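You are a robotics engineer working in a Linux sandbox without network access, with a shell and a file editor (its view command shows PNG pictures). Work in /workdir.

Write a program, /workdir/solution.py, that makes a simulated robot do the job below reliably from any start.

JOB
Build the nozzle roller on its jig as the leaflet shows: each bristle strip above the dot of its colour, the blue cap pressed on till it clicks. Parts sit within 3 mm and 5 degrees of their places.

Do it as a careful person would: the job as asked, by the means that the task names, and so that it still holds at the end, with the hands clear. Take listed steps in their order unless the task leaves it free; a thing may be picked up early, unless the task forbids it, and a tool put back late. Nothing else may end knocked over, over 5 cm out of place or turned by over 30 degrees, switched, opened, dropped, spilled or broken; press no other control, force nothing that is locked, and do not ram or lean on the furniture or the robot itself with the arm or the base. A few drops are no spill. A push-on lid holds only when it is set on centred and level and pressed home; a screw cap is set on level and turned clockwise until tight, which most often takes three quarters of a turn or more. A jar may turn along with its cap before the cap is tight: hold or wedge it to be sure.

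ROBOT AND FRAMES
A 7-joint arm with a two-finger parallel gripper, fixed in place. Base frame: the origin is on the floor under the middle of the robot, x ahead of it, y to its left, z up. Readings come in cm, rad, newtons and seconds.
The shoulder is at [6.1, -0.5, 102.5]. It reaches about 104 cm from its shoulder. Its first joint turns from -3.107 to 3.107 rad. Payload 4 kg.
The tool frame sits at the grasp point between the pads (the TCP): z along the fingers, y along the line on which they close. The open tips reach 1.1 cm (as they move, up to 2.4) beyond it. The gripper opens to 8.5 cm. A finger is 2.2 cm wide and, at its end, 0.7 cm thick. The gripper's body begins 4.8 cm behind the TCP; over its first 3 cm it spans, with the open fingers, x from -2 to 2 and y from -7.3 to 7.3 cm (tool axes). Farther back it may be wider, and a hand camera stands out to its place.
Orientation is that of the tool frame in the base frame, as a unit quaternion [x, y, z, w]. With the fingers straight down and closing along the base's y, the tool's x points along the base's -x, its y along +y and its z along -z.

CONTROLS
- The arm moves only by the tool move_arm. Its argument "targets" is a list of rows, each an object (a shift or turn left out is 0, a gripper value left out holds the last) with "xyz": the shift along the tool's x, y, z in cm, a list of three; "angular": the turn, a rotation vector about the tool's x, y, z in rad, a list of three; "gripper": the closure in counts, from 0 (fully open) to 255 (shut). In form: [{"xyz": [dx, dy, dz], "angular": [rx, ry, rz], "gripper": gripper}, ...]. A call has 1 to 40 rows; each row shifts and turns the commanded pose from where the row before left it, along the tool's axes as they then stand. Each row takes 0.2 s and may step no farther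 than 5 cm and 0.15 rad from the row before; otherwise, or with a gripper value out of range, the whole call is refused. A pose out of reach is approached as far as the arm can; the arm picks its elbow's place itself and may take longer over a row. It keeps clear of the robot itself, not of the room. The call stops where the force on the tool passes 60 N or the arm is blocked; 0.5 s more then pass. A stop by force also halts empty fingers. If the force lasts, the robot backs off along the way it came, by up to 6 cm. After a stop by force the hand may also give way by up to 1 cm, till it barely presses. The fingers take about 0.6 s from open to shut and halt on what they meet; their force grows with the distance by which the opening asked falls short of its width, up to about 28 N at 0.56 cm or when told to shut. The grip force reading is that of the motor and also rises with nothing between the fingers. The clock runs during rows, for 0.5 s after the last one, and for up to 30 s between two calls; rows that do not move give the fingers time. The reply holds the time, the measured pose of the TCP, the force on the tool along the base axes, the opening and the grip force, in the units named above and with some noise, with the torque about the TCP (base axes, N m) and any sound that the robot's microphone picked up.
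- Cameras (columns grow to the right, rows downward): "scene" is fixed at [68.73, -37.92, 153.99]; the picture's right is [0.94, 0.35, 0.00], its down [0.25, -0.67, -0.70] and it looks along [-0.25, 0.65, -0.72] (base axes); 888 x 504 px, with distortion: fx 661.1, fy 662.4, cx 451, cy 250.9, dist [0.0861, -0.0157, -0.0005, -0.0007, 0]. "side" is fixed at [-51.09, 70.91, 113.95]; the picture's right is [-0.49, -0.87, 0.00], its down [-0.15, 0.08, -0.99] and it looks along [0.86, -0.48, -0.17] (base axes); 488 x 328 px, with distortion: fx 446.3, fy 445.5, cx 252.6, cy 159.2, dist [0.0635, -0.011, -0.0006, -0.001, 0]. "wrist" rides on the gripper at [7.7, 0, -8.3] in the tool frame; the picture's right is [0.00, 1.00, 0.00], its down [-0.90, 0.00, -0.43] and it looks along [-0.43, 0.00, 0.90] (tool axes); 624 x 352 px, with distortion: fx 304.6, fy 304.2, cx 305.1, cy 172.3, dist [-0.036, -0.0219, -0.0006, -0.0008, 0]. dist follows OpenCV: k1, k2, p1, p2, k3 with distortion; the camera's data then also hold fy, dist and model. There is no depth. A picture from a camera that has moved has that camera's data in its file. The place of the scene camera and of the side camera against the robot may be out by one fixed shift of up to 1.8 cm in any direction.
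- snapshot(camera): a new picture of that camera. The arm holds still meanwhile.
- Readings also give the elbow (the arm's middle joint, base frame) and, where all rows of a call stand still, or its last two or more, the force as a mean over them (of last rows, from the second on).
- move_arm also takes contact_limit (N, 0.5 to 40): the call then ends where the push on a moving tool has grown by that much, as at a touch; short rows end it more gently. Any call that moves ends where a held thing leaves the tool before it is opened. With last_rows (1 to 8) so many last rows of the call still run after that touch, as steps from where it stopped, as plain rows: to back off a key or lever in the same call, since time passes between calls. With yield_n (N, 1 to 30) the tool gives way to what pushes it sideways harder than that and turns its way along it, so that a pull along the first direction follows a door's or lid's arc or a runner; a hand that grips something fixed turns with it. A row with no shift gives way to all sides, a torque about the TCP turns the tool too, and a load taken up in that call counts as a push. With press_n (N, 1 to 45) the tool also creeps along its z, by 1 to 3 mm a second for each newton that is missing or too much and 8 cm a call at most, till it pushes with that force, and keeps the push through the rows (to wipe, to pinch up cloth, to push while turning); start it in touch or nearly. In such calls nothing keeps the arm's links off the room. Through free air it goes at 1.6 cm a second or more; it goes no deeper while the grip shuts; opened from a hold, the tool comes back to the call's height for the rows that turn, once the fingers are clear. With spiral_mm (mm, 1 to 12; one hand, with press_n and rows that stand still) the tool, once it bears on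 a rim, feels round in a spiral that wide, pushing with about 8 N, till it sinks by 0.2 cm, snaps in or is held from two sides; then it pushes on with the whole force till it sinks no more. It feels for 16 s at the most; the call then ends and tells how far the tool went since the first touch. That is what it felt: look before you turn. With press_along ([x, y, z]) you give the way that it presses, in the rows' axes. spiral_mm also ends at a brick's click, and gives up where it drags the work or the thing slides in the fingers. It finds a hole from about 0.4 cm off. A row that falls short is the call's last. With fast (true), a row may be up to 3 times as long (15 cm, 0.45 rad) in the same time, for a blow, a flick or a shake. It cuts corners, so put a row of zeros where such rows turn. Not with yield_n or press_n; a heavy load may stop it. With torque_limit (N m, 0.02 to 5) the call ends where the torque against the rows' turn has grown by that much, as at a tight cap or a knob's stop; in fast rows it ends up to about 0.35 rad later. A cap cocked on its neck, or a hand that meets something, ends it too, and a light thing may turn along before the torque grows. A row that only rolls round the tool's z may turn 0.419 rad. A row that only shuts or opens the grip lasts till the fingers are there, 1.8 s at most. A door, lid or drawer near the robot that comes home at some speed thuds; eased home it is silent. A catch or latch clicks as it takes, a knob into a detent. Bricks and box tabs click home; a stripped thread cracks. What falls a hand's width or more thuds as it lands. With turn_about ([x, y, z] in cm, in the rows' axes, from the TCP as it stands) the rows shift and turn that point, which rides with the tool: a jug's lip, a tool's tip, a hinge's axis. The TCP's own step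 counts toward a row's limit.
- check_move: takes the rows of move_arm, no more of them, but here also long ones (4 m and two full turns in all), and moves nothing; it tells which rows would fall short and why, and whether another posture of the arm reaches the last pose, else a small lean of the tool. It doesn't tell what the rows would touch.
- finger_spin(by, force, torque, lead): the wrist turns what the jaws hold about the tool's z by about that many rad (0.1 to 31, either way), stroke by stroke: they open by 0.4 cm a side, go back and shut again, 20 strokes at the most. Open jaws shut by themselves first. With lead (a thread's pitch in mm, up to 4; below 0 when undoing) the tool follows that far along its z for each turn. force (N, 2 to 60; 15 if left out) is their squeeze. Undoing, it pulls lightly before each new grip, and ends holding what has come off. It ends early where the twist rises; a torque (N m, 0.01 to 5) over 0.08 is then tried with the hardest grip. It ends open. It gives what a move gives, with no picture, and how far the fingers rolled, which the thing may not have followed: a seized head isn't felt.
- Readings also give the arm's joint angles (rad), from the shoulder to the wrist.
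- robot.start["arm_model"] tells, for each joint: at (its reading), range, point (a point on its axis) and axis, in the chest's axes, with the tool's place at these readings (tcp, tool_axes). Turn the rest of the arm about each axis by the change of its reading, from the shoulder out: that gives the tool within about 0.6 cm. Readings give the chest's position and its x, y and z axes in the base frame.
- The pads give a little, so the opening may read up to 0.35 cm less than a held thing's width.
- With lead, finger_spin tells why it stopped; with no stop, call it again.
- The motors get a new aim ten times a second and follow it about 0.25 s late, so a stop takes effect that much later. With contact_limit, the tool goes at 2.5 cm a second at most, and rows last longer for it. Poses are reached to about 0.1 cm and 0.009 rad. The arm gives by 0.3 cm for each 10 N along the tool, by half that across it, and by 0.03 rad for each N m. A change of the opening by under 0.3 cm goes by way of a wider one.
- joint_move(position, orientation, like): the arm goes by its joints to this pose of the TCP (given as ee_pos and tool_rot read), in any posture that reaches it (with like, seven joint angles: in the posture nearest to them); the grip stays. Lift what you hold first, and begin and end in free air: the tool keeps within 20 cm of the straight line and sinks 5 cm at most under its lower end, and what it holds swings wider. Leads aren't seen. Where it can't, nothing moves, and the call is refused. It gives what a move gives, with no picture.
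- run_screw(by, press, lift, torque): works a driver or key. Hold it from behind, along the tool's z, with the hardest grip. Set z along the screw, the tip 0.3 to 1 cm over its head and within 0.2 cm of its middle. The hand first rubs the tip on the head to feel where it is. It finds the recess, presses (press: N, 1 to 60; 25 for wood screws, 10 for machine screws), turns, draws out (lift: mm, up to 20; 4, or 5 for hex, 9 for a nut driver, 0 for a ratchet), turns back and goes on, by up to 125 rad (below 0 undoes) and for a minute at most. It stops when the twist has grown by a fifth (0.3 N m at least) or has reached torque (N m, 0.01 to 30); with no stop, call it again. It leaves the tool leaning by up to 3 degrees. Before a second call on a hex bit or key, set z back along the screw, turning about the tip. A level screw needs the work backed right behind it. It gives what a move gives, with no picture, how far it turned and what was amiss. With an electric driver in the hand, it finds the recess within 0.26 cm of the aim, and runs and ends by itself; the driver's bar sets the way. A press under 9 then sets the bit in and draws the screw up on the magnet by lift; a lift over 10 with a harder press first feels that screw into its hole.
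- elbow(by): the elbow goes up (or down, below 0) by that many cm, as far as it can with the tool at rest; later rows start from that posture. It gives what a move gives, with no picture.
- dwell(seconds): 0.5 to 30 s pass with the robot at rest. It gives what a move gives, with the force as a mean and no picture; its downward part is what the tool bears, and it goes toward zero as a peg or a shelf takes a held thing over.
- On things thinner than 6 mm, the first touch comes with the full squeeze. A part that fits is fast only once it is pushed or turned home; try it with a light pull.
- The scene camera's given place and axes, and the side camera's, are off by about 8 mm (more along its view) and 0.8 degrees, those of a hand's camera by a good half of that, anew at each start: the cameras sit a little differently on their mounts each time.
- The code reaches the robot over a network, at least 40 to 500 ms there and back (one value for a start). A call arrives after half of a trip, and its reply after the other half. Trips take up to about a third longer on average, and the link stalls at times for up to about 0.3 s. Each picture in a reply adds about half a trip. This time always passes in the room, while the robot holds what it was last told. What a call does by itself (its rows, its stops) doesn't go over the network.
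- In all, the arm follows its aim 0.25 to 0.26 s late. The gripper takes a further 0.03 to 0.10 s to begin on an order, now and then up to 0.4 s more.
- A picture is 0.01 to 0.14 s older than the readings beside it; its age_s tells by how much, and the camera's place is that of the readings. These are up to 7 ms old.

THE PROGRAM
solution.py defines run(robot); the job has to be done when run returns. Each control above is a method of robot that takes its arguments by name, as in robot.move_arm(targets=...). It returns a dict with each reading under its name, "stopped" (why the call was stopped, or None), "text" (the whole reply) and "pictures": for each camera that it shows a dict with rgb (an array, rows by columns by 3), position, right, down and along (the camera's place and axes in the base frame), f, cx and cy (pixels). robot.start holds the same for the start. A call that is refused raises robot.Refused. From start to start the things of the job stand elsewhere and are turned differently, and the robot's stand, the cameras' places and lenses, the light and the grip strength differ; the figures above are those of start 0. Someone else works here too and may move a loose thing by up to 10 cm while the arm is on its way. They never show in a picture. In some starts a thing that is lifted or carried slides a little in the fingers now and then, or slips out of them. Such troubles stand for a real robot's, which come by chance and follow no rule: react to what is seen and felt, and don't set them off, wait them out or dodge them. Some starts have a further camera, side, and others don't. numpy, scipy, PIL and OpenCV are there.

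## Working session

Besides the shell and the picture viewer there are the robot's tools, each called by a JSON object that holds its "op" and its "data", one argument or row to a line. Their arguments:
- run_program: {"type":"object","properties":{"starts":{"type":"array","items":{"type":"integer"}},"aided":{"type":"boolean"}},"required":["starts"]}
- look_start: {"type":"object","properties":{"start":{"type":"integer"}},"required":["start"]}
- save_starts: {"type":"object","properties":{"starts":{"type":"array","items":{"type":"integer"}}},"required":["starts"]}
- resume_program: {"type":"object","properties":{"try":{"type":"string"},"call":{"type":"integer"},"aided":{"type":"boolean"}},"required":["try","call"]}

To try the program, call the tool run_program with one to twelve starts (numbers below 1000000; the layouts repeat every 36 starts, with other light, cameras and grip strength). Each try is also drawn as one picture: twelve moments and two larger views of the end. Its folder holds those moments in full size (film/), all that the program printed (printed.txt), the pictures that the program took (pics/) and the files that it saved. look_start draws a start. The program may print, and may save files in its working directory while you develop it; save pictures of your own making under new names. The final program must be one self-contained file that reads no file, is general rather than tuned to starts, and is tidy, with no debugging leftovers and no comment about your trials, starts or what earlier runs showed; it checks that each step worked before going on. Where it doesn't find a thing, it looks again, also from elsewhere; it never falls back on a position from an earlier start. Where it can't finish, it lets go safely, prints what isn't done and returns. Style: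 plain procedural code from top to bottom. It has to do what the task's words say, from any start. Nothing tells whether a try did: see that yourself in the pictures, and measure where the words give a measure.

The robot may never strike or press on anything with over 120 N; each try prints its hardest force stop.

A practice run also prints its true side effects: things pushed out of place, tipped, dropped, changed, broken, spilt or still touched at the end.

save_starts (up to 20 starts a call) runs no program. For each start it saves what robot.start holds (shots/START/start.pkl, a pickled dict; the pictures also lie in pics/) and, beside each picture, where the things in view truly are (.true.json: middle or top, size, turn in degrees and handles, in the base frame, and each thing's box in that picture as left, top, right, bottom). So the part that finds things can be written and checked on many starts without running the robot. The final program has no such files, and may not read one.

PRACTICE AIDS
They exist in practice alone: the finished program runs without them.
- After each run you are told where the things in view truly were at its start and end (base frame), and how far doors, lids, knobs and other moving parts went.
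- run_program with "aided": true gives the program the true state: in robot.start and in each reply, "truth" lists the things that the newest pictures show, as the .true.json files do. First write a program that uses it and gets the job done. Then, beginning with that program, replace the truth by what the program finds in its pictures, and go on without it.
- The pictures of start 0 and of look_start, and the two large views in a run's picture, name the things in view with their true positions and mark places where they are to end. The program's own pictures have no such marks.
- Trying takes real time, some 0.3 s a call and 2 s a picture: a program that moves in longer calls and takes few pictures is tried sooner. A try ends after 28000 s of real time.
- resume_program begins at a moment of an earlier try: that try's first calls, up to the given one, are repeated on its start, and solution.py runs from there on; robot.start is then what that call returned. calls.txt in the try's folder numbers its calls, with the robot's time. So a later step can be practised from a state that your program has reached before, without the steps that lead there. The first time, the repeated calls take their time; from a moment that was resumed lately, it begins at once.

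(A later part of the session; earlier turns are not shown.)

```bash
cd /workdir; ls; cat build.sh; cat dev_foot.py; wc -l src/*; cat src/10_head.py src/15_const.py src/20_geom.py src/30_pics.py
```

```text
__pycache__
ba0.py
ba1.py
base.py
build.sh
cam.py
dev_foot.py
e1.py
e2.py
e3.py
e4.py
e5.py
e6.py
lay.py
main.py
pics
runs
sheet.py
shots
solution.py
src
start0
t1.py
t10.py
t2.py
t3.py
t4.py
t5.py
t6.py
t7.py
t8.py
t9.py
v
x0.npy
x1.npy
#!/bin/bash
cd /workdir
cat src/*.py > main.py
if [ "$1" = final ]; then grep -v '^ *note(' main.py > solution.py; else cat main.py dev_foot.py > solution.py; fi
python3 -m py_compile solution.py


import pickle as _pk, time as _tm, traceback as _tb
_notes = open('notes.txt', 'w')
def note(*a):
    f = lambda x: np.array2string(np.asarray(x), precision=3, suppress_small=True, max_line_width=300) if isinstance(x, (np.ndarray, float, np.floating)) else str(x)
    print('[%d %.0fs]' % (_n[0], job['reply']['t']), *map(f, a), file=_notes, flush=True)
_n = [0]; _log = []
class _Spy:
    def __init__(s, r): s.r = r; s.start = r.start; s.Refused = r.Refused
    def __getattr__(s, name):
        def call(**k):
            _n[0] += 1
            r = getattr(s.r, name)(**k)
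            _log.append((_n[0], name, k, r))
            if r.get('stopped') and 'changed by as much' not in r['stopped']: note('STOP', r['stopped'][:200])
            if r.get('heard'): note('HEARD', r['heard'])
            return r
        return call
_run = run
def run(robot):
    _log.append((0, 'start', {}, robot.start))
    try:
        _run(_Spy(robot))
    except Exception:
        print(_tb.format_exc()[-900:]); note('CRASH', _tb.format_exc())
    finally:
        _pk.dump((_log, {k: v for k, v in job.items() if k != 'robot'}), open('log.pkl', 'wb'))
   13 src/10_head.py
   31 src/15_const.py
   52 src/20_geom.py
  111 src/30_pics.py
   98 src/40_room.py
  149 src/50_move.py
  270 src/60_survey.py
    7 src/90_run.py
  731 total
"""Builds the nozzle roller: four bristle strips, guard, pulley, bearing and cap.

Lengths are in cm, angles in rad, forces in N. A pose is a pair (position, rotation matrix).
"""
import itertools

import cv2
import numpy as np
from scipy import ndimage
from scipy.optimize import least_squares
from scipy.spatial.transform import Rotation

UP = np.array([0.0, 0.0, 1.0])

# Sizes of the workpieces and fixtures; heights count from the bench top.
BENCH_HEIGHT = 72.0             # first guess only, the jig fit measures it
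PLATE_HALF, PLATE_TOP = 5.5, 1.2
DOT_CIRCLE, DOT_RADIUS = 3.7, 0.81
CORE_RADIUS, CORE_FOOT, CORE_TOP = 1.77, 2.2, 14.2
SHAFT_RADIUS, SHAFT_TOP = 0.4, 17.9
SLOT_FLOOR, SLOT_HALF, NECK_HALF = 0.92, 0.467, 0.25
STRIP_LENGTH, STRIP_DEPTH, FOOT_HALF, FOOT_THICK, WEB_HALF = 11.9, 2.3, 0.4, 0.25, 0.21
STRIP_RADIUS = 0.98             # from the core's axis to the back of a seated strip
RACK_TOP, RACK_STRIP_TOP = 3.6, 12.5
LEAFLET_HALF, LEAFLET_TOP, LEAFLET_SLOPE, LEAFLET_FOOT = 21.2, 29.7, 0.32, 12.0
LEAFLET_MARK = np.array([1.45, -10.1, 4.8])   # the blue middle of its top view, from the middle of its lower edge
DISCS = {"guard": {"radius": 2.05, "height": 0.9, "seat": 14.2},
         "pulley": {"radius": 1.42, "height": 1.2, "seat": 15.1},
         "bearing": {"radius": 1.1, "height": 0.8, "seat": 16.3},
         "cap": {"radius": 1.55, "height": 1.8, "seat": 16.5}}

# Hue, spread of hue (degrees) and least saturation.
COLOURS = {"purple": (270, 24, 0.3), "blue": (220, 20, 0.42), "green": (135, 38, 0.3),
           "yellow": (52, 12, 0.6), "red": (358, 14, 0.45)}

# The wrist camera in the tool frame, and how far its view is tipped toward the fingers.
CAMERA_PLACE, CAMERA_TIP = np.array([7.7, 0.0, -8.3]), np.radians(25.5)

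job = {}                        # the robot, its last reply and all that has been measured


def need(condition, trouble):
    if not condition:
        raise RuntimeError(trouble)


# ---------------------------------------------------------------- geometry

def turn(vector):
    return Rotation.from_rotvec(vector).as_matrix()


def turn_of(matrix):
    return Rotation.from_matrix(matrix).as_rotvec()


def unit(vectors):
    return vectors / np.maximum(np.linalg.norm(vectors, axis=-1, keepdims=True), 1e-9)


def wrap(angle):
    return (angle + np.pi) % (2 * np.pi) - np.pi


def toward(angle):
    """Level unit vector(s) at this angle from the base's x."""
    return np.stack([np.cos(angle), np.sin(angle), np.zeros_like(angle, float)], -1)


def bearing_of(vector):
    return np.arctan2(vector[1], vector[0])


def hand_down(heading, lean=0.0):
    """Fingers down, the camera looking toward heading; lean tips the fingers that way too."""
    return turn(heading * UP) @ turn([0.0, -lean, 0.0]) @ np.diag([-1.0, 1.0, -1.0])


def lattice(*axes):
    return np.array(list(itertools.product(*axes)), float)


def circle(radius, height, count):
    """Points and tangents of a level circle."""
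    angles = (np.arange(count) + 0.5) * 2 * np.pi / count
    return radius * toward(angles) + height * UP, toward(angles + np.pi / 2)


def segment(start, end, count):
    """Points and tangents of a straight edge."""
    start, end = np.array(start, float), np.array(end, float)
    return np.linspace(start, end, count), np.tile(unit(end - start), (count, 1))


def joined(pieces):
    return tuple(np.concatenate(column) for column in zip(*pieces))


# ---------------------------------------------------------------- pictures

def camera_of(picture):
    axes = np.array([picture["right"], picture["down"], picture["along"]], float).T
    lens = np.array([[picture["f"], 0, picture["cx"]], [0, picture.get("fy", picture["f"]), picture["cy"]], [0, 0, 1]])
    return {"rgb": np.asarray(picture["rgb"], np.float32), "position": np.array(picture["position"], float),
            "axes": axes, "lens": lens, "dist": np.array(picture.get("dist", np.zeros(5)), float)}


def remounted(cam, mount):
    """The camera shifted and turned, in its own axes, by the error of its mount."""
    return dict(cam, position=cam["position"] + cam["axes"] @ mount[:3], axes=cam["axes"] @ turn(mount[3:6]))


def project(cam, points):
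    """Pixels of the points; those behind or far beside the camera land far outside the picture."""
    local = (points - cam["position"]) @ cam["axes"]
    depth = np.maximum(local[..., 2], 1e-3)
    x, y = local[..., 0] / depth, local[..., 1] / depth
    square = x * x + y * y
    k1, k2, p1, p2, k3 = cam["dist"]
    held = np.minimum(square, 2.2)
    gain = 1 + held * (k1 + held * (k2 + held * k3))
    inside = square < 2.2
    bent = np.stack([x * gain + inside * (2 * p1 * x * y + p2 * (square + 2 * x * x)),
                     y * gain + inside * (p1 * (square + 2 * y * y) + 2 * p2 * x * y)], -1)
    return np.clip(bent * np.diag(cam["lens"])[:2] + cam["lens"][:2, 2], -5000, 5000)


def point_at_height(cam, pixel, height):
    flat = cv2.undistortPoints(np.array([[pixel]], float), cam["lens"], cam["dist"])[0, 0]
    ray = cam["axes"] @ np.append(flat, 1.0)
    return cam["position"] + ray * (height - cam["position"][2]) / min(ray[2], -0.02)


def sample(image, pixels):
    """The image's values at these pixels; zero outside it."""
    flat = pixels.reshape(-1, 2).astype(np.float32)
    count = len(flat)
    flat = np.vstack([flat, np.zeros((-count % 1000, 2), np.float32)]).reshape(-1, 1000, 2)
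    values = cv2.remap(np.asarray(image, np.float32), flat, None, cv2.INTER_LINEAR)
    return values.reshape(-1, *image.shape[2:])[:count].reshape(pixels.shape[:-1] + image.shape[2:])


def in_frame(cam, pixels, margin=4):
    rows, columns = cam["rgb"].shape[:2]
    return np.all((pixels > margin) & (pixels < np.array([columns, rows]) - 1 - margin), -1)


def colour_map(cam, name):
    """How surely each pixel has this colour, from 0 to 1."""
    hue, saturation, value = cv2.split(cv2.cvtColor(cam["rgb"], cv2.COLOR_RGB2HSV))
    middle, spread, least = COLOURS[name]
    off = np.abs((hue - middle + 180) % 360 - 180)
    return (np.clip((spread - off) / 4 + 0.5, 0, 1) * np.clip((saturation - least) / 0.12 + 0.5, 0, 1)
            * np.clip((value - 18) / 12, 0, 1))


def blobs(weights, least):
    """Label picture and (label, middle pixel, area) of the patches with at least so many pixels."""
    count, labels, stats, middles = cv2.connectedComponentsWithStats((weights > 0.5).astype(np.uint8))
    return labels, [(i, middles[i], stats[i, 4]) for i in range(1, count) if stats[i, 4] >= least]


def outline_mask(cam, points):
    """The pixels that the convex body round these points covers."""
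    mask = np.zeros(cam["rgb"].shape[:2], np.uint8)
    ahead = points[(points - cam["position"]) @ cam["axes"][:, 2] > 1]
    if len(ahead) > 2:
        cv2.fillConvexPoly(mask, cv2.convexHull(np.round(project(cam, ahead)).astype(np.int32)), 1)
    return mask


def image_normals(cam, points, tangents):
    pixels = project(cam, points)
    along = unit(project(cam, points + 0.02 * tangents) - pixels)
    return pixels, along, along[..., ::-1] * [1, -1]


def nearest_edges(cam, points, tangents, reach):
    """For each model point: the strongest edge across it within reach pixels, its normal and its contrast."""
    pixels, along, normal = image_normals(cam, points, tangents)
    steps = np.arange(-reach - 1.5, reach + 1.51, 0.25)
    line = pixels[:, None] + steps[None, :, None] * normal[:, None]
    profile = np.mean([sample(cam["rgb"], line + side * along[:, None]) for side in (-0.7, 0, 0.7)], 0)
    slope = np.linalg.norm(profile[:, 6:] - profile[:, :-6], axis=2)
    steps = steps[3:-3]
    peak = np.argmax((slope * (1 - 0.25 * (steps / reach) ** 2))[:, 3:-3], 1) + 3
    near = np.take_along_axis(slope, peak[:, None] + np.arange(-3, 4), 1)
    weights = np.maximum(near - 0.75 * near[:, 3:4], 0) + 1e-6
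    offset = steps[peak] + 0.25 * (weights @ np.arange(-3, 4)) / weights.sum(1)
    contrast = near[:, 3] * (near[:, 3] > np.maximum(near[:, 0], near[:, 6])) * in_frame(cam, pixels)
    return pixels + offset[:, None] * normal, normal, contrast


def colour_balance(rgb):
    """Gains that make the picture's bright, plain surfaces grey."""
    pixels = rgb[::3, ::3].reshape(-1, 3) + 1
    light = pixels.mean(1)
    chosen = (light > np.percentile(light, 45)) & (pixels.max(1) < 253)
    if chosen.sum() < 100:
        return np.ones(3, np.float32)
    return (1 / np.median(pixels[chosen] / light[chosen, None], 0)).astype(np.float32)


def unhidden(cam, names):
    """The pixels that neither the fingers nor these obstacles cover."""
    covered = sum(outline_mask(cam, block_corners(job["blocks"][name])) for name in names if name in job["blocks"])
    return (cam["free"] & (covered == 0)).astype(np.float32)
```

```bash
cd /workdir; cat src/40_room.py src/50_move.py
```

```text
# ---------------------------------------------------------------- room for the hand

def on_bench(points):
    """From the jig's frame (origin on the bench under the core, y toward the rack) to the base frame."""
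    return np.asarray(points, float) @ job["axes"].T + job["origin"]


def in_jig(points):
    return (points - job["origin"]) @ job["axes"]


def block(middle, top, half=(0.0, 0.0), radius=0.0, slope=0.0):
    """An upright obstacle in the jig's frame: a rectangle with a rounded margin, leaning along x by slope."""
    return {"middle": np.array(middle[:2], float), "half": np.array(half, float), "radius": radius,
            "top": top, "slope": slope}


def block_corners(thing):
    rim = (lattice((-1, 1), (-1, 1))[:, None] * thing["half"] + circle(thing["radius"], 0, 12)[0][:, :2]).reshape(-1, 2)
    foot = np.column_stack([rim + thing["middle"], np.zeros(len(rim))])
    return on_bench(np.vstack([foot, foot + thing["top"] * np.array([thing["slope"], 0, 1])]))


def fingertip(opening):
    """How far the fingertips reach beyond the TCP."""
    return 2.42 - 5.715 * (1 - np.sqrt(1 - ((opening / 2 - 0.52) / 5.715) ** 2))


def box_points(low, high, spacing=1.0):
    counts = np.maximum(np.ceil((np.array(high) - low) / spacing).astype(int) + 1, 2)
    points = lattice(*[np.linspace(a, b, n) for a, b, n in zip(low, high, counts)])
    return points[np.any(np.isclose(points, low) | np.isclose(points, high), 1)]


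def finger_pieces(opening):
    """Point sets, in the tool frame, of the convex pieces of both fingers."""
    tip, inner = fingertip(opening), opening / 2
    pieces = [box_points([-1.1, inner, tip - 0.7], [1.1, inner + 0.75, tip]),
              box_points([-1.1, inner, tip - 3.8], [1.1, inner + 1.4, tip - 0.7]),
              box_points([-1.6, inner, tip - 5.5], [1.6, inner + 3.0, tip - 3.8]),
              box_points([-2.0, inner, tip - 7.0], [2.0, min(inner + 4.6, 7.4), tip - 5.5], 1.5)]
    return pieces + [piece * [1, -1, 1] for piece in pieces]


def hand_points(opening):
    span = 6.3 + 0.13 * opening
    body = [box_points([-2.0, -span, -9.5], [2.0, span, fingertip(opening) - 7.0], 1.6),
            box_points([-5.6, -2.0, -12.0], [-3.2, 2.0, -8.2], 1.5),
            box_points([3.6, -1.7, -12.5], [9.8, 1.7, -8.2], 1.5),
            box_points([3.0, -4.7, -16.6], [7.9, 4.7, -13.7], 1.7)]
    wrist = [circle(3.9 if back < 21 else 5.0, -back, 16)[0] for back in (10, 12, 14, 17, 20, 24, 28, 32)]
    return np.vstack(finger_pieces(opening) + body + wrist)


def gap(pose, body, without=(), bench=True):
    """Least distance between the body's points (tool frame) at this pose and the known obstacles."""
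    points = in_jig(body @ pose[1].T + pose[0])
    least = points[:, 2].min() if bench else np.inf
    for name, thing in job["blocks"].items():
        if name not in without:
            flat = np.abs(points[:, :2] - thing["middle"] - points[:, 2:] * [thing["slope"], 0]) - thing["half"]
            beside = np.hypot(*np.maximum(flat, 0).T) + np.minimum(flat.max(1), 0) - thing["radius"]
            above = points[:, 2] - thing["top"]
            apart = np.hypot(np.maximum(beside, 0), np.maximum(above, 0)) + np.minimum(np.maximum(beside, above), 0)
            least = min(least, apart.min())
    return least


def measure_arm(start):
    model = start["arm_model"]
    joints = np.array(model["point"], float)
    job["shoulder"] = np.append(joints[0, :2], joints[1, 2]) + start["chest position"]
    job["links"] = [np.linalg.norm(a - b) for a, b in
                    ((joints[1], joints[3]), (joints[3], joints[5]), (joints[5], model["tcp"]))]
    job["wrist bend"] = model["range"][5][1]


def spare_reach(pose):
    """How far the pose lies inside the arm's comfortable reach, with the elbow up."""
    upper, fore, hand = job["links"]
    stretch = pose[0] - hand * pose[1][:, 2] - job["shoulder"]
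    length = np.linalg.norm(stretch)
    dip = np.arccos(np.clip((length ** 2 + fore ** 2 - upper ** 2) / (2 * length * fore), -1, 1))
    slope = np.arcsin(stretch[2] / length) - dip
    forearm = np.cos(slope) * toward(bearing_of(stretch)) + np.sin(slope) * UP
    bend = np.arccos(np.clip(forearm @ pose[1][:, 2], -1, 1))
    return min(upper + fore - 1.2 - length, length - 28, 30 * (job["wrist bend"] - 0.06 - bend))


def azimuth(position):
    return bearing_of(position - job["shoulder"])


def wrist_roll(pose):
    """The last joint's angle at this pose with the elbow straight up."""
    return wrap(bearing_of(pose[1][:, 1]) + np.pi / 2 - azimuth(pose[0]))


# ---------------------------------------------------------------- moving

def send(rows, **options):
    """Runs the rows and tells whether they ran to their end."""
    for first in range(0, len(rows), 40):
        job["reply"] = job["robot"].move_arm(targets=rows[first:first + 40], **options)
        job["heard"] += " " + str(job["reply"].get("heard", ""))
        if job["reply"]["stopped"]:
            return False
    return True


def tool_pose():
    return np.array(job["reply"]["ee_pos"], float), Rotation.from_quat(job["reply"]["tool_rot"]).as_matrix()


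def opening():
    return float(np.clip(job["reply"]["grip_width"], 0, 8.5))


def set_opening(width):
    send([{"gripper": int(np.clip(round(255 - 30 * width), 0, 255))}, {}])


def poses_between(start, goal, step, swing=0.0):
    """Poses after start up to goal; swing is the part of the turn that goes about the vertical."""
    rest = turn_of(start[1].T @ turn(-swing * UP) @ goal[1])
    count = np.ceil(max(np.linalg.norm(goal[0] - start[0]) / step, (abs(swing) + np.linalg.norm(rest)) / 0.13, 1))
    return [(start[0] + share * (goal[0] - start[0]), turn(share * swing * UP) @ start[1] @ turn(share * rest))
            for share in np.arange(1, count + 1) / count]


def rows_along(poses):
    rows = []
    for before, after in zip([tool_pose()] + poses, poses):
        for a, b in itertools.pairwise([before] + poses_between(before, after, 4.5)):
            rows.append({"xyz": (a[1].T @ (b[0] - a[0])).tolist(), "angular": turn_of(a[1].T @ b[1]).tolist()})
    return rows


def shift(by, step=3.0, rest=0, **options):
    """Moves straight by this vector of the base frame without turning."""
    count = int(np.ceil(max(np.linalg.norm(by) / step, 1)))
    return send([{"xyz": (tool_pose()[1].T @ by / count).tolist()}] * count + [{}] * rest, **options)


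def within_reach(pose):
    position = pose[0]
    for _ in range(40):
        if spare_reach((position, pose[1])) > -0.4:
            break
        position = position - 0.5 * toward(azimuth(position))
    return position, pose[1]


def route(goal, body):
    """The lowest clear way to the goal: up, across and down, never turning the last joint through its stop."""
    start = tool_pose()
    roll = job["reply"]["joint angles"][6]
    roll += wrap(wrist_roll(start) - roll)
    swing = wrist_roll(goal) - roll + wrap(azimuth(goal[0]) - azimuth(start[0]))
    margins = min(gap(start, body) - 0.2, 1.8), 1.8, min(gap(goal, body) - 0.2, 1.8)
    best = -np.inf, None
    for height in (0, 8, 14, 19, 23, 26, 29, 32, 35, 39, 44):
        level = job["origin"][2] + height
        above = [(pose[0] + max(level - pose[0][2], 0) * UP, pose[1]) for pose in (start, goal)]
        legs = [poses_between(start, above[0], 2.0) if level > start[0][2] else [],
                poses_between(above[0], above[1], 2.5, swing),
                poses_between(above[1], goal, 2.0) if level > goal[0][2] else []]
        legs = [[within_reach(pose) for pose in leg] for leg in legs]
        near = np.linalg.norm(goal[0] - start[0]) < 8 and abs(swing) < 0.3
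        wanted = [min(margins)] * 3 if near else margins
        spare = min(gap(pose, body) - margin for leg, margin in zip(legs, wanted) for pose in leg)
        if spare > best[0]:
            best = spare, sum(legs, [])
        if spare >= 0:
            break
    need(best[0] > -1.4, "there is no clear way for the hand")
    return best[1]


def travel(goal, carried=np.zeros((0, 3))):
    """Goes to the pose by a clear way and comes to rest; tells whether it got there."""
    body = np.vstack([hand_points(opening()), carried])
    for _ in range(4):
        ran = send(rows_along(route(goal, body)) + [{}] * 3)
        if len(carried) and opening() < 0.2:
            return False
        position, axes = tool_pose()
        if ran and np.linalg.norm(position - goal[0]) < 0.4 and np.linalg.norm(turn_of(axes.T @ goal[1])) < 0.02:
            return True
    return False


def settle(point, target, sideways=0.035, height=0.08):
    """Nudges the hand until this point of the tool frame stands at the target."""
    for _ in range(12):
        position, axes = tool_pose()
        miss = target - position - axes @ point
        if np.hypot(*miss[:2]) < sideways and abs(miss[2]) < height:
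            break
        if not shift(miss if np.linalg.norm(miss) > 0.2 else 0.7 * miss, 0.5, rest=1):
            break


def lower(point, height, step, limit):
    """Lowers this point of the tool frame toward the height, stopping at a touch; returns where it got to."""
    position, axes = tool_pose()
    drop = (position + axes @ point)[2] - height
    if drop > 0:
        shift(-drop * UP, step, contact_limit=limit)
    position, axes = tool_pose()
    return (position + axes @ point)[2]


def raw_picture():
    cam = camera_of(job["robot"].snapshot(camera="wrist")["pictures"]["wrist"])
    if "balance" not in job:
        job["balance"] = colour_balance(cam["rgb"])
    position, axes = tool_pose()
    fingers = sum(outline_mask(cam, piece @ axes.T + position) for piece in finger_pieces(opening()))
    return dict(cam, rgb=cam["rgb"] * job["balance"], pose=(position, axes),
                free=cv2.dilate(fingers, np.ones((15, 15), np.uint8)) == 0)


def picture():
    return remounted(raw_picture(), job["mount"])


def view_pose(target, distance, axes):
    """The pose with these tool axes at which the camera looks at the target from this far."""
    along = np.array([-np.sin(CAMERA_TIP), 0, np.cos(CAMERA_TIP)])
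    return target - axes @ (CAMERA_PLACE + distance * along), axes


def go_look(target, distance, heading, pitch):
    """Takes the camera to the possible view of the target that is nearest to the one asked for."""
    body = hand_points(opening())
    changes = lattice(np.radians(np.arange(-180, 180, 15)), np.radians(np.arange(-30, 21, 5)), (0, 4, 8, 14))
    tries = 0
    for aside, steeper, farther in sorted(changes, key=lambda c: abs(c[0]) + 2.5 * abs(c[1]) + 0.06 * c[2]):
        pose = view_pose(target, distance + farther, hand_down(heading + aside, np.pi / 2 - CAMERA_TIP - pitch - steeper))
        if spare_reach(pose) > 0.5 and abs(wrist_roll(pose)) < 2.8 and gap(pose, body) > 2.5:
            tries += 1
            if travel(pose) or tries == 3:
                return
    need(False, "there is no view that the arm can take")
```

```bash
cd /workdir; cat src/60_survey.py src/90_run.py; cat cam.py
```

```text
# ---------------------------------------------------------------- finding the jig and its surroundings

def core_guesses(cam):
    """(score, place) of the purple patches that look like the core standing on its dark plate."""
    labels, patches = blobs(cv2.blur(colour_map(cam, "purple"), (3, 3)), 25)
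    light = cam["rgb"].mean(2)
    guesses = []
    for _, middle, _ in sorted(patches, key=lambda patch: -patch[2])[:12]:
        place = point_at_height(cam, middle, BENCH_HEIGHT + (CORE_FOOT + CORE_TOP) / 2) * [1, 1, 0] + BENCH_HEIGHT * UP
        if np.linalg.norm(place - job["shoulder"]) < 105:
            body = outline_mask(cam, place + np.vstack([circle(CORE_RADIUS, z, 12)[0] for z in (CORE_FOOT, CORE_TOP)]))
            purple = np.isin(labels, np.setdiff1d(labels[body > 0], [0]))
            match = np.sum(purple & (body > 0)) / max(np.sum(purple | (body > 0)), 1)
            plate = sample(light, project(cam, place + circle(4.2, PLATE_TOP, 24)[0]))
            guesses.append((match * np.mean(plate < 0.55 * np.percentile(light, 75)), place))
    return [guess for guess in guesses if guess[0] > 0.2]


def take_ready_pose(direction):
    """Brings the hand high over the floor in this direction, with the elbow up and the joints mid-range."""
    side = np.sign(job["reply"]["joint angles"][6]) or 1.0
    pose = job["shoulder"] + 34 * toward(direction) + 11 * UP, hand_down(direction + np.pi + 2.2 * side, 0.15)
    try:
        job["reply"] = job["robot"].joint_move(
            position=pose[0].tolist(), orientation=Rotation.from_matrix(pose[1]).as_quat().tolist(),
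            like=[float(direction), 0.1, 0.0, 1.5, 0.0, 1.4, float(2.2 * side)])
        send([{}] * 2)
    except job["robot"].Refused:
        travel(pose)


def dot_patches(cam, colour, height):
    """(pixel, place) of the patches of this colour that have a dot's size and a dark surround."""
    light = cam["rgb"].mean(2)
    found = []
    for _, middle, area in blobs(colour_map(cam, colour), 20)[1]:
        place = point_at_height(cam, middle, height)
        whole = cv2.contourArea(project(cam, place + circle(DOT_RADIUS, 0, 24)[0]).astype(np.float32))
        surround = np.median(sample(light, project(cam, place + circle(1.25, 0, 16)[0])))
        if 0.5 * whole < area < 1.4 * whole and surround < 0.6 * np.percentile(light, 75):
            found.append((middle, place))
    return found


def jig_from_dots(cam, near):
    """Middle of the jig's plate and the direction of its yellow dots, or None."""
    dots = {colour: [place for _, place in dot_patches(cam, colour, BENCH_HEIGHT + PLATE_TOP)
                     if np.linalg.norm(place - near) < 16] for colour in ("yellow", "green")}
    for colour, other, quarter in (("yellow", "green", 0), ("green", "yellow", np.pi / 2)):
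        for a, b in itertools.combinations(dots[colour], 2):
            middle, across = (a + b) / 2, np.cross(UP, b - a) / 2
            third = any(np.linalg.norm(place - middle - side * across) < 0.8 for place in dots[other] for side in (-1, 1))
            if third and abs(np.linalg.norm(b - a) - 2 * DOT_CIRCLE) < 0.9:
                return middle - PLATE_TOP * UP, bearing_of(b - a) + quarter
    return None


def spot_jig(cams):
    """Looks from above at each likely core in these pictures until the jig's dots show."""
    guesses = sorted((guess for cam in cams for guess in core_guesses(cam)), key=lambda guess: -guess[0])
    for _, place in guesses[:4]:
        job.update(origin=place, axes=np.eye(3), blocks={"all": block((0, 0), LEAFLET_TOP - 1, radius=60)})
        take_ready_pose(azimuth(place))
        for aside in (0.6, -0.6):
            go_look(place, 47, azimuth(place) - aside * np.sign(job["reply"]["joint angles"][6]), np.radians(72))
            cam = raw_picture()
            found = jig_from_dots(cam, place)
            if found:
                job.update(origin=found[0], axes=turn((found[1] - np.pi / 2) * UP))
                return cam
    return None


def find_jig():
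    job.update(origin=BENCH_HEIGHT * UP, axes=np.eye(3), blocks={})
    fixed = [name for name in job["robot"].start["pictures"] if name != "wrist"]

    def balanced(shot):
        cam = camera_of(shot)
        return dict(cam, rgb=cam["rgb"] * colour_balance(cam["rgb"]))

    cam = spot_jig([balanced(shot) for shot in job["robot"].start["pictures"].values()])
    for direction in (0.0, 0.9, -0.9, 1.8, -1.8):
        if cam is None:
            take_ready_pose(direction)
            cam = spot_jig([balanced(job["robot"].snapshot(camera=name)["pictures"][name]) for name in fixed + ["wrist"]])
    need(cam is not None, "the jig was not found")
    return cam


def jig_outline():
    """Edge points and tangents of the dots and of the core's top, in the jig's frame."""
    dot = circle(DOT_RADIUS, PLATE_TOP, 16)
    arc = np.radians(np.linspace(16, 74, 8))
    quarter = [(dot[0] + [DOT_CIRCLE, 0, 0], dot[1]),
               (CORE_RADIUS * toward(arc) + CORE_TOP * UP, toward(arc + np.pi / 2)),
               segment((SLOT_FLOOR, -0.3, CORE_TOP), (SLOT_FLOOR, 0.3, CORE_TOP), 4)]
    for side in (-1, 1):
        quarter.append(segment((1.06, side * SLOT_HALF, CORE_TOP), (1.16, side * SLOT_HALF, CORE_TOP), 2))
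        quarter.append(segment((1.45, side * NECK_HALF, CORE_TOP), (1.6, side * NECK_HALF, CORE_TOP), 2))
    points, tangents = joined(quarter)
    return joined([(points @ turn(k * np.pi / 2 * UP).T, tangents @ turn(k * np.pi / 2 * UP).T) for k in range(4)])


def fit_jig(cams):
    """Fits the jig's pose and the camera's mount to the pictures; tells whether they agree."""
    values = np.concatenate([np.zeros(6), job["origin"], [bearing_of(job["axes"][:, 0])]])

    def placed(points, values):
        return points @ turn(values[9] * UP).T + values[6:9]

    def mount_misfit(values):
        return 0.2 * values[:6] / [0.4, 0.4, 0.4, 0.008, 0.008, 0.008]

    matches = []
    for cam in cams:
        for k, colour in enumerate(("green", "yellow") * 2):
            dot = DOT_CIRCLE * toward(k * np.pi / 2) + PLATE_TOP * UP
            matches += [(cam, dot, pixel) for pixel, place in dot_patches(cam, colour, values[8] + PLATE_TOP)
                        if np.linalg.norm(place - placed(dot, values)) < 2.8]
    if len(matches) < 8:
        return False
    values = least_squares(lambda v: np.concatenate(
        [project(remounted(cam, v), placed(dot, v)) - pixel for cam, dot, pixel in matches] + [2 * mount_misfit(v)]),
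        values, loss="soft_l1", f_scale=0.5).x

    points, tangents = jig_outline()
    low, rim = points[:, 2] < CORE_FOOT, np.isclose(np.hypot(*points[:, :2].T), CORE_RADIUS)
    core = np.vstack([circle(CORE_RADIUS + 0.3, z, 20)[0] for z in (PLATE_TOP, CORE_TOP)])
    shaft = np.vstack([circle(SHAFT_RADIUS + 0.15, z, 12)[0] for z in (CORE_TOP, SHAFT_TOP)])
    for reach in (3.5, 2.0, 1.5):
        seen = []
        for raw in cams:
            cam, world = remounted(raw, values), placed(points, values)
            edges, normals, contrast = nearest_edges(cam, world, tangents @ turn(values[9] * UP).T, reach)
            pixels = project(cam, world)
            hidden = np.where(low, sample(outline_mask(cam, placed(core, values)), pixels),
                              sample(outline_mask(cam, placed(shaft, values)), pixels))
            facing = np.sum((world - values[6:9])[:, :2] * (cam["position"] - world)[:, :2], 1) > 0
            good = (contrast > 15) & (hidden < 0.1) & ~(rim & facing) & (sample(cam["free"], pixels) > 0.9)
            seen.append((raw, points[good], edges[good], normals[good]))
        fit = least_squares(lambda v: np.concatenate(
            [np.sum((project(remounted(raw, v), placed(model, v)) - edges) * normals, 1)
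             for raw, model, edges, normals in seen] + [mount_misfit(v)]), values, loss="cauchy", f_scale=0.3)
        values = fit.x
    note("jig", len(fit.fun), np.median(np.abs(fit.fun)), values)
    if len(fit.fun) < 250 or np.median(np.abs(fit.fun)) > 0.45:
        return False
    job.update(mount=values[:6], origin=values[6:9], axes=turn(values[9] * UP))
    return True


def calibrate(first):
    """Walks the camera round the core and returns its pictures once jig and mount are fitted."""
    job["blocks"] = {"core": block((0, 0), SHAFT_TOP, radius=2.5), "near": block((0, 0), RACK_STRIP_TOP + 2, radius=40)}
    top = job["origin"] + CORE_TOP * UP
    direction = azimuth(top)
    cams = [first]
    rolls = -np.sign(job["reply"]["joint angles"][6]) * np.array([-2.5, -1.7, -0.8, 0.0, 0.8, 1.7, 2.5])
    for distance in (19, 22):
        for roll in rolls:
            lean = 0.3 if abs(roll) > 2 else 0.18
            pose = view_pose(top, distance, turn(-lean * toward(direction + np.pi / 2)) @ hand_down(direction + np.pi + roll))
            if spare_reach(pose) > 0 and travel(pose):
                cams.append(raw_picture())
        if fit_jig(cams):
            return [remounted(cam, job["mount"]) for cam in cams]
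        rolls = rolls[::-1]
    need(False, "the jig could not be measured")


def overview(camera_at):
    """A picture of the bench from high over this place in the jig's frame."""
    place = on_bench([*camera_at, 0])
    side = np.sign(job["reply"]["joint angles"][6])
    go_look(place + 8 * toward(azimuth(place)), 44, azimuth(place) - 0.5 * side, np.radians(78))
    return picture()


def standing_strips(cams, colour):
    """Places (jig frame) of the upright strips of this colour away from the core, the clearest first."""
    steps = np.arange(-30, 30, 0.25)
    cells = lattice(steps, steps, [0])
    total, views = np.zeros(len(cells)), np.zeros(len(cells))
    for cam in cams:
        weights, clear = colour_map(cam, colour), unhidden(cam, ["core"])
        for height in np.linspace(RACK_TOP + 1.5, RACK_STRIP_TOP - 0.5, 5):
            pixels = project(cam, on_bench(cells + height * UP))
            visible = sample(clear, pixels) > 0.9
            total += visible * sample(weights, pixels)
            views += visible
    score = ndimage.gaussian_filter((total / np.maximum(views, 10)).reshape(len(steps), -1), 0.7).ravel()
    score[np.linalg.norm(cells, axis=1) < 7] = 0
    found = []
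    while score.max() > 0.55:
        close = np.linalg.norm(cells - cells[np.argmax(score)], axis=1) < 2.6
        weights = close * np.maximum(score - 0.8 * score.max(), 0)
        found.append(weights @ cells / weights.sum())
        note("strip", colour, score.max(), found[-1])
        score[close] = 0
    return found


def find_leaflet(cams):
    """Finds the leaflet by its top view: a blue middle in a red ring on a dark square."""
    slant = unit(np.array([LEAFLET_SLOPE, 0, 1]))
    plane = np.array([slant, [0, 1, 0], [0, 0, 0]]) @ job["axes"].T
    corners = lattice((-2.3, -1.8, 1.8, 2.3), (-2.3, -1.8, 1.8, 2.3), [0]) @ plane
    margin = lattice((-2, 0, 2), (-5, 5), [0]) @ plane
    found = []
    for cam in cams:
        light, red = cam["rgb"].mean(2), cam["rgb"][..., 0] - cam["rgb"][..., 1]
        for _, middle, area in blobs(colour_map(cam, "blue"), 12)[1]:
            place = point_at_height(cam, middle, job["origin"][2] + LEAFLET_MARK[2])
            whole = cv2.contourArea(project(cam, place + circle(0.85, 0, 24)[0] @ plane).astype(np.float32))
            dark, white = (np.median(sample(light, project(cam, place + points))) for points in (corners, margin))
            ring = np.median(sample(red, project(cam, place + circle(1.05, 0, 16)[0] @ plane)))
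            if 0.4 * whole < area < 1.6 * whole and 0 < dark < 0.45 * white and ring > 5:
                found.append(in_jig(place) - LEAFLET_MARK)
    note("leaflet", *found)
    if found:
        x, y = np.median(found, 0)[:2]
        job["blocks"]["leaflet"] = block((x + 1, y), LEAFLET_TOP, (1, LEAFLET_HALF), slope=LEAFLET_SLOPE)
        job["blocks"]["stand"] = block((x + 6, y), LEAFLET_TOP - 4, (6, LEAFLET_HALF), slope=LEAFLET_SLOPE)
        job["blocks"]["wall"] = block((x + LEAFLET_FOOT + 31, y), 150, (30, 100))
    return bool(found)


def find_tray(cams):
    steps = np.arange(-45, 45, 0.5)
    cells = lattice(steps, steps, [2.4])
    red = np.max([sample(colour_map(cam, "red"), project(cam, on_bench(cells))) for cam in cams], 0)
    labels, patches = blobs(red.reshape(len(steps), -1), 400)
    for label, _, _ in patches:
        inside = cells[ndimage.binary_opening(labels == label, np.ones((11, 11))).ravel(), :2]
        if len(inside):
            low, high = inside.min(0), inside.max(0)
            job["blocks"]["tray"] = block((low + high) / 2, 2.5, (high - low) / 2 + 0.2)
            note("tray", low, high)


def survey(cams):
    """Finds the strips, the rack, the leaflet, the tray and the round parts."""
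    job["blocks"].update(core=block((0, 0), CORE_TOP, radius=CORE_RADIUS), plate=block((0, 0), PLATE_TOP, [PLATE_HALF] * 2),
                         shaft=block((0, 0), SHAFT_TOP, radius=SHAFT_RADIUS))
    strips = {}
    for camera_at in (None, (-14, 12), (-14, -12), (0, 0), (-20, 0)):
        if camera_at is not None:
            cams.append(overview(camera_at))
        strips = {colour: standing_strips(cams, colour)[:2] for colour in ("yellow", "green")}
        places = strips["yellow"] + strips["green"]
        if len(places) == 4:
            if np.mean(places, 0)[1] < 0:
                job["axes"] = job["axes"] @ turn(np.pi * UP)
                strips = {colour: [place * [-1, -1, 1] for place in found] for colour, found in strips.items()}
            if find_leaflet(cams):
                break
    places = strips["yellow"] + strips["green"]
    need(len(places) == 4, "the four bristle strips were not found")
    need("leaflet" in job["blocks"], "the leaflet was not found")
    job["strips"] = [(colour, place) for colour in ("yellow", "green") for place in sorted(strips[colour], key=lambda p: p[0])]
    job["blocks"]["rack"] = block(np.mean(places, 0), RACK_TOP, np.ptp(places, axis=0)[:2] / 2 + 2.7)
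    for index, (_, place) in enumerate(job["strips"]):
        job["blocks"][f"strip {index}"] = block(place, RACK_STRIP_TOP, (FOOT_HALF, STRIP_DEPTH / 2), 0.1)
    del job["blocks"]["near"]
    high = [overview(camera_at) for camera_at in ((-8, 15), (-8, -16))]
    find_tray(high[:1])
    return high


def run(robot):
    job.clear()
    job.update(robot=robot, reply=robot.start, heard="", mount=np.zeros(6))
    measure_arm(robot.start)
    survey(calibrate(find_jig()))
import pickle,numpy as np,cv2,glob
from PIL import Image
def K(c): return np.array([[c['f'],0,c['cx']],[0,c['fy'],c['cy']],[0,0,1]])
def ray(c,u,v):
    x,y=cv2.undistortPoints(np.array([[[u,v]]],float),K(c),np.array(c['dist'],float))[0,0]
    return x*np.array(c['right'])+y*np.array(c['down'])+np.array(c['along'])
def onz(c,u,v,z):
    r=ray(c,u,v); return c['position']+r*(z-c['position'][2])/r[2]
def proj(c,P):
    P=np.atleast_2d(P)-c['position']; q=P@np.array([c['right'],c['down'],c['along']]).T
    return cv2.projectPoints(q,np.zeros(3),np.zeros(3),K(c),np.array(c['dist'],float))[0][:,0]
def crop(c,P,half,scale):
    u,v=np.round(proj(c,P)[0]).astype(int)
    im=cv2.copyMakeBorder(c['rgb'],300,300,300,300,cv2.BORDER_CONSTANT)[v+300-half:v+300+half,u+300-half:u+300+half]
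    return cv2.resize(im,None,fx=scale,fy=scale,interpolation=cv2.INTER_CUBIC)
def grid(ims,n):
    ims=list(ims)
    while len(ims)%n: ims.append(ims[0]*0)
    return np.vstack([np.hstack(ims[i:i+n]) for i in range(0,len(ims),n)])
def save(im,n): Image.fromarray(im).save('/workdir/v/'+n+'.png')
from scipy.spatial.transform import Rotation as Rot
from scipy import ndimage as ndi
def corr(c,x):
    M=np.array([c['right'],c['down'],c['along']]).T
    c=dict(c); c['position']=c['position']+M@x[:3]; M=M@Rot.from_rotvec(x[3:6]).as_matrix(); c['right'],c['down'],c['along']=M.T
    return c
def rect(c,O,a,b,half,res=0.01,ticks=0.5):
    t=np.arange(-half,half+1e-9,res); A,B=np.meshgrid(t,-t)
    P=np.array(O)+A.reshape(-1,1)*np.array(a)+B.reshape(-1,1)*np.array(b)
    q=proj(c,P).reshape(len(t),len(t),2).astype(np.float32)
    im=cv2.remap(c['rgb'],q[...,0],q[...,1],cv2.INTER_CUBIC)
    if ticks:
        for x in np.arange(-np.floor(half/ticks)*ticks,half,ticks):
            for y in np.arange(-np.floor(half/ticks)*ticks,half,ticks):
                cv2.circle(im,(int(round((x+half)/res)),int(round((half-y)/res))),1,(0,255,255),-1)
    return im
```

```bash
cd /workdir; ./build.sh
```

```text
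(no output)
```

{"op": "run_program", "data": {
  "starts": [0,3,9,21]
}}

```text
start 0: the program ran to its end; ended at 46 s after 22 calls; force stops 0; side effects: none; picture: runs/010_start0/film.png
truly, at the start (base frame, cm): yellow bristle strip middle [41.4, 23.7, 78.5], turned -45.0 degrees; green bristle strip middle [48.4, 30.8, 78.5], turned -45.0 degrees; yellow bristle strip middle [52.0, 34.3, 78.5], turned -45.0 degrees; green bristle strip middle [44.9, 27.2, 78.5], turned -45.0 degrees; red thread guard middle [35.7, 21.4, 72.4], turned 20.0 degrees; white toothed pulley middle [65.2, 30.9, 72.6], turned -9.0 degrees; sealed bearing middle [60.8, 33.3, 72.4], turned -138.0 degrees; blue bearing cap middle [57.5, 5.7, 72.9], turned -56.0 degrees
truly, at the end (base frame, cm): yellow bristle strip middle [41.4, 23.7, 78.5], turned -45.0 degrees; green bristle strip middle [48.4, 30.8, 78.5], turned -45.0 degrees; yellow bristle strip middle [52.0, 34.3, 78.5], turned -45.0 degrees; green bristle strip middle [44.9, 27.2, 78.5], turned -45.0 degrees; red thread guard middle [35.7, 21.4, 72.4], turned 20.0 degrees; white toothed pulley middle [65.2, 30.9, 72.6], turned -9.0 degrees; sealed bearing middle [60.8, 33.3, 72.4], turned -138.0 degrees; blue bearing cap middle [57.5, 5.7, 72.9], turned -56.0 degrees; leaflet middle [73.6, 37.2, 86.8], turned -45.0 degrees
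truly, parts that move: way bar (green end pushed in: it drives in; red: o slides from -5 (shut) to 5 (open) mm: -5 at the start, -5 to -5 on the way, -5 at the end; electric cross screwdriver shaft turns from 0 (shut) to 360 (open) degrees: 0 at the start, 0 to 0 on the way, 0 at the end

start 3: the program ran to its end; ended at 76 s after 36 calls; force stops 0; side effects: none; picture: runs/010_start3/film.png
truly, at the start (base frame, cm): yellow bristle strip middle [48.4, 30.8, 78.5], turned -45.0 degrees; green bristle strip middle [55.5, 37.8, 78.5], turned -45.0 degrees; yellow bristle strip middle [59.0, 41.4, 78.5], turned -45.0 degrees; green bristle strip middle [52.0, 34.3, 78.5], turned -45.0 degrees; red thread guard middle [68.7, 18.3, 72.4], turned 108.0 degrees; white toothed pulley middle [65.3, 9.3, 72.6], turned 114.0 degrees; sealed bearing middle [55.2, 22.3, 72.4], turned 24.0 degrees; blue bearing cap middle [56.5, 28.9, 72.9], turned 13.0 degrees; red belt middle [26.1, 49.4, 74.1], turned -45.0 degrees; electric cross screwdriver middle [45.2, 65.0, 87.9], turned -45.0 degrees; red scrap tray middle [40.9, 45.1, 73.2], turned -45.0 degrees; cross head screw middle [28.1, 62.9, 78.1], turned -45.0 degrees
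truly, at the end (base frame, cm): yellow bristle strip middle [48.4, 30.8, 78.5], turned -45.0 degrees; green bristle strip middle [55.5, 37.8, 78.5], turned -45.0 degrees; yellow bristle strip middle [59.0, 41.4, 78.5], turned -45.0 degrees; green bristle strip middle [52.0, 34.3, 78.5], turned -45.0 degrees; red thread guard middle [68.7, 18.3, 72.4], turned 108.0 degrees; white toothed pulley middle [65.3, 9.3, 72.6], turned 114.0 degrees; sealed bearing middle [55.2, 22.3, 72.4], turned 24.0 degrees; blue bearing cap middle [56.5, 28.9, 72.9], turned 13.0 degrees; leaflet middle [77.5, 42.5, 86.8], turned -40.0 degrees
truly, parts that move: way bar (green end pushed in: it drives in; red: o slides from -5 (shut) to 5 (open) mm: -5 at the start, -5 to -5 on the way, -5 at the end; electric cross screwdriver shaft turns from 0 (shut) to 360 (open) degrees: 0 at the start, 0 to 0 on the way, 0 at the end

start 9: the program ran to its end; ended at 38 s after 22 calls; force stops 0; side effects: none; picture: runs/010_start9/film.png
truly, at the start (base frame, cm): yellow bristle strip middle [62.6, 11.7, 78.5], turned -135.0 degrees; green bristle strip middle [69.6, 4.6, 78.5], turned -135.0 degrees; yellow bristle strip middle [73.2, 1.1, 78.5], turned -135.0 degrees; green bristle strip middle [66.1, 8.1, 78.5], turned -135.0 degrees; red thread guard middle [52.1, -3.3, 72.4], turned -156.0 degrees; white toothed pulley middle [52.9, 7.5, 72.6], turned 120.0 degrees; sealed bearing middle [65.0, -16.1, 72.4], turned 122.0 degrees; blue bearing cap middle [50.1, -12.8, 72.9], turned 120.0 degrees
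truly, at the end (base frame, cm): yellow bristle strip middle [62.6, 11.7, 78.5], turned -135.0 degrees; green bristle strip middle [69.6, 4.6, 78.5], turned -135.0 degrees; yellow bristle strip middle [73.2, 1.1, 78.5], turned -135.0 degrees; green bristle strip middle [66.1, 8.1, 78.5], turned -135.0 degrees; red thread guard middle [52.1, -3.3, 72.4], turned -156.0 degrees; white toothed pulley middle [52.9, 7.5, 72.6], turned 120.0 degrees; sealed bearing middle [65.0, -16.1, 72.4], turned 122.0 degrees; blue bearing cap middle [50.1, -12.8, 72.9], turned 120.0 degrees; leaflet middle [76.1, -20.5, 86.8], turned -135.0 degrees
truly, parts that move: way bar (green end pushed in: it drives in; red: o slides from -5 (shut) to 5 (open) mm: -5 at the start, -5 to -5 on the way, -5 at the end; electric cross screwdriver shaft turns from 0 (shut) to 360 (open) degrees: 0 at the start, 0 to 0 on the way, 0 at the end

start 21: the program ran to its end; ended at 51 s after 22 calls; force stops 0; side effects: none; picture: runs/010_start21/film.png
truly, at the start (base frame, cm): yellow bristle strip middle [34.3, 30.8, 78.5], turned -45.0 degrees; green bristle strip middle [41.4, 37.8, 78.5], turned -45.0 degrees; yellow bristle strip middle [44.9, 41.4, 78.5], turned -45.0 degrees; green bristle strip middle [37.8, 34.3, 78.5], turned -45.0 degrees; red thread guard middle [39.7, 18.2, 72.4], turned 166.0 degrees; white toothed pulley middle [46.9, 21.9, 72.6], turned -61.0 degrees; sealed bearing middle [62.4, 25.8, 72.4], turned 42.0 degrees; blue bearing cap middle [61.5, 19.1, 72.9], turned -12.0 degrees
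truly, at the end (base frame, cm): yellow bristle strip middle [34.3, 30.8, 78.5], turned -45.0 degrees; green bristle strip middle [41.4, 37.8, 78.5], turned -45.0 degrees; yellow bristle strip middle [44.9, 41.4, 78.5], turned -45.0 degrees; green bristle strip middle [37.8, 34.3, 78.5], turned -45.0 degrees; red thread guard middle [39.7, 18.2, 72.4], turned 166.0 degrees; white toothed pulley middle [46.9, 21.9, 72.6], turned -61.0 degrees; sealed bearing middle [62.4, 25.8, 72.4], turned 42.0 degrees; blue bearing cap middle [61.5, 19.1, 72.9], turned -12.0 degrees; leaflet middle [63.0, 44.1, 86.8], turned -49.0 degrees
truly, parts that move: way bar (green end pushed in: it drives in; red: o slides from -5 (shut) to 5 (open) mm: -5 at the start, -5 to -5 on the way, -5 at the end; electric cross screwdriver shaft turns from 0 (shut) to 360 (open) degrees: 0 at the start, 0 to 0 on the way, 0 at the end
```

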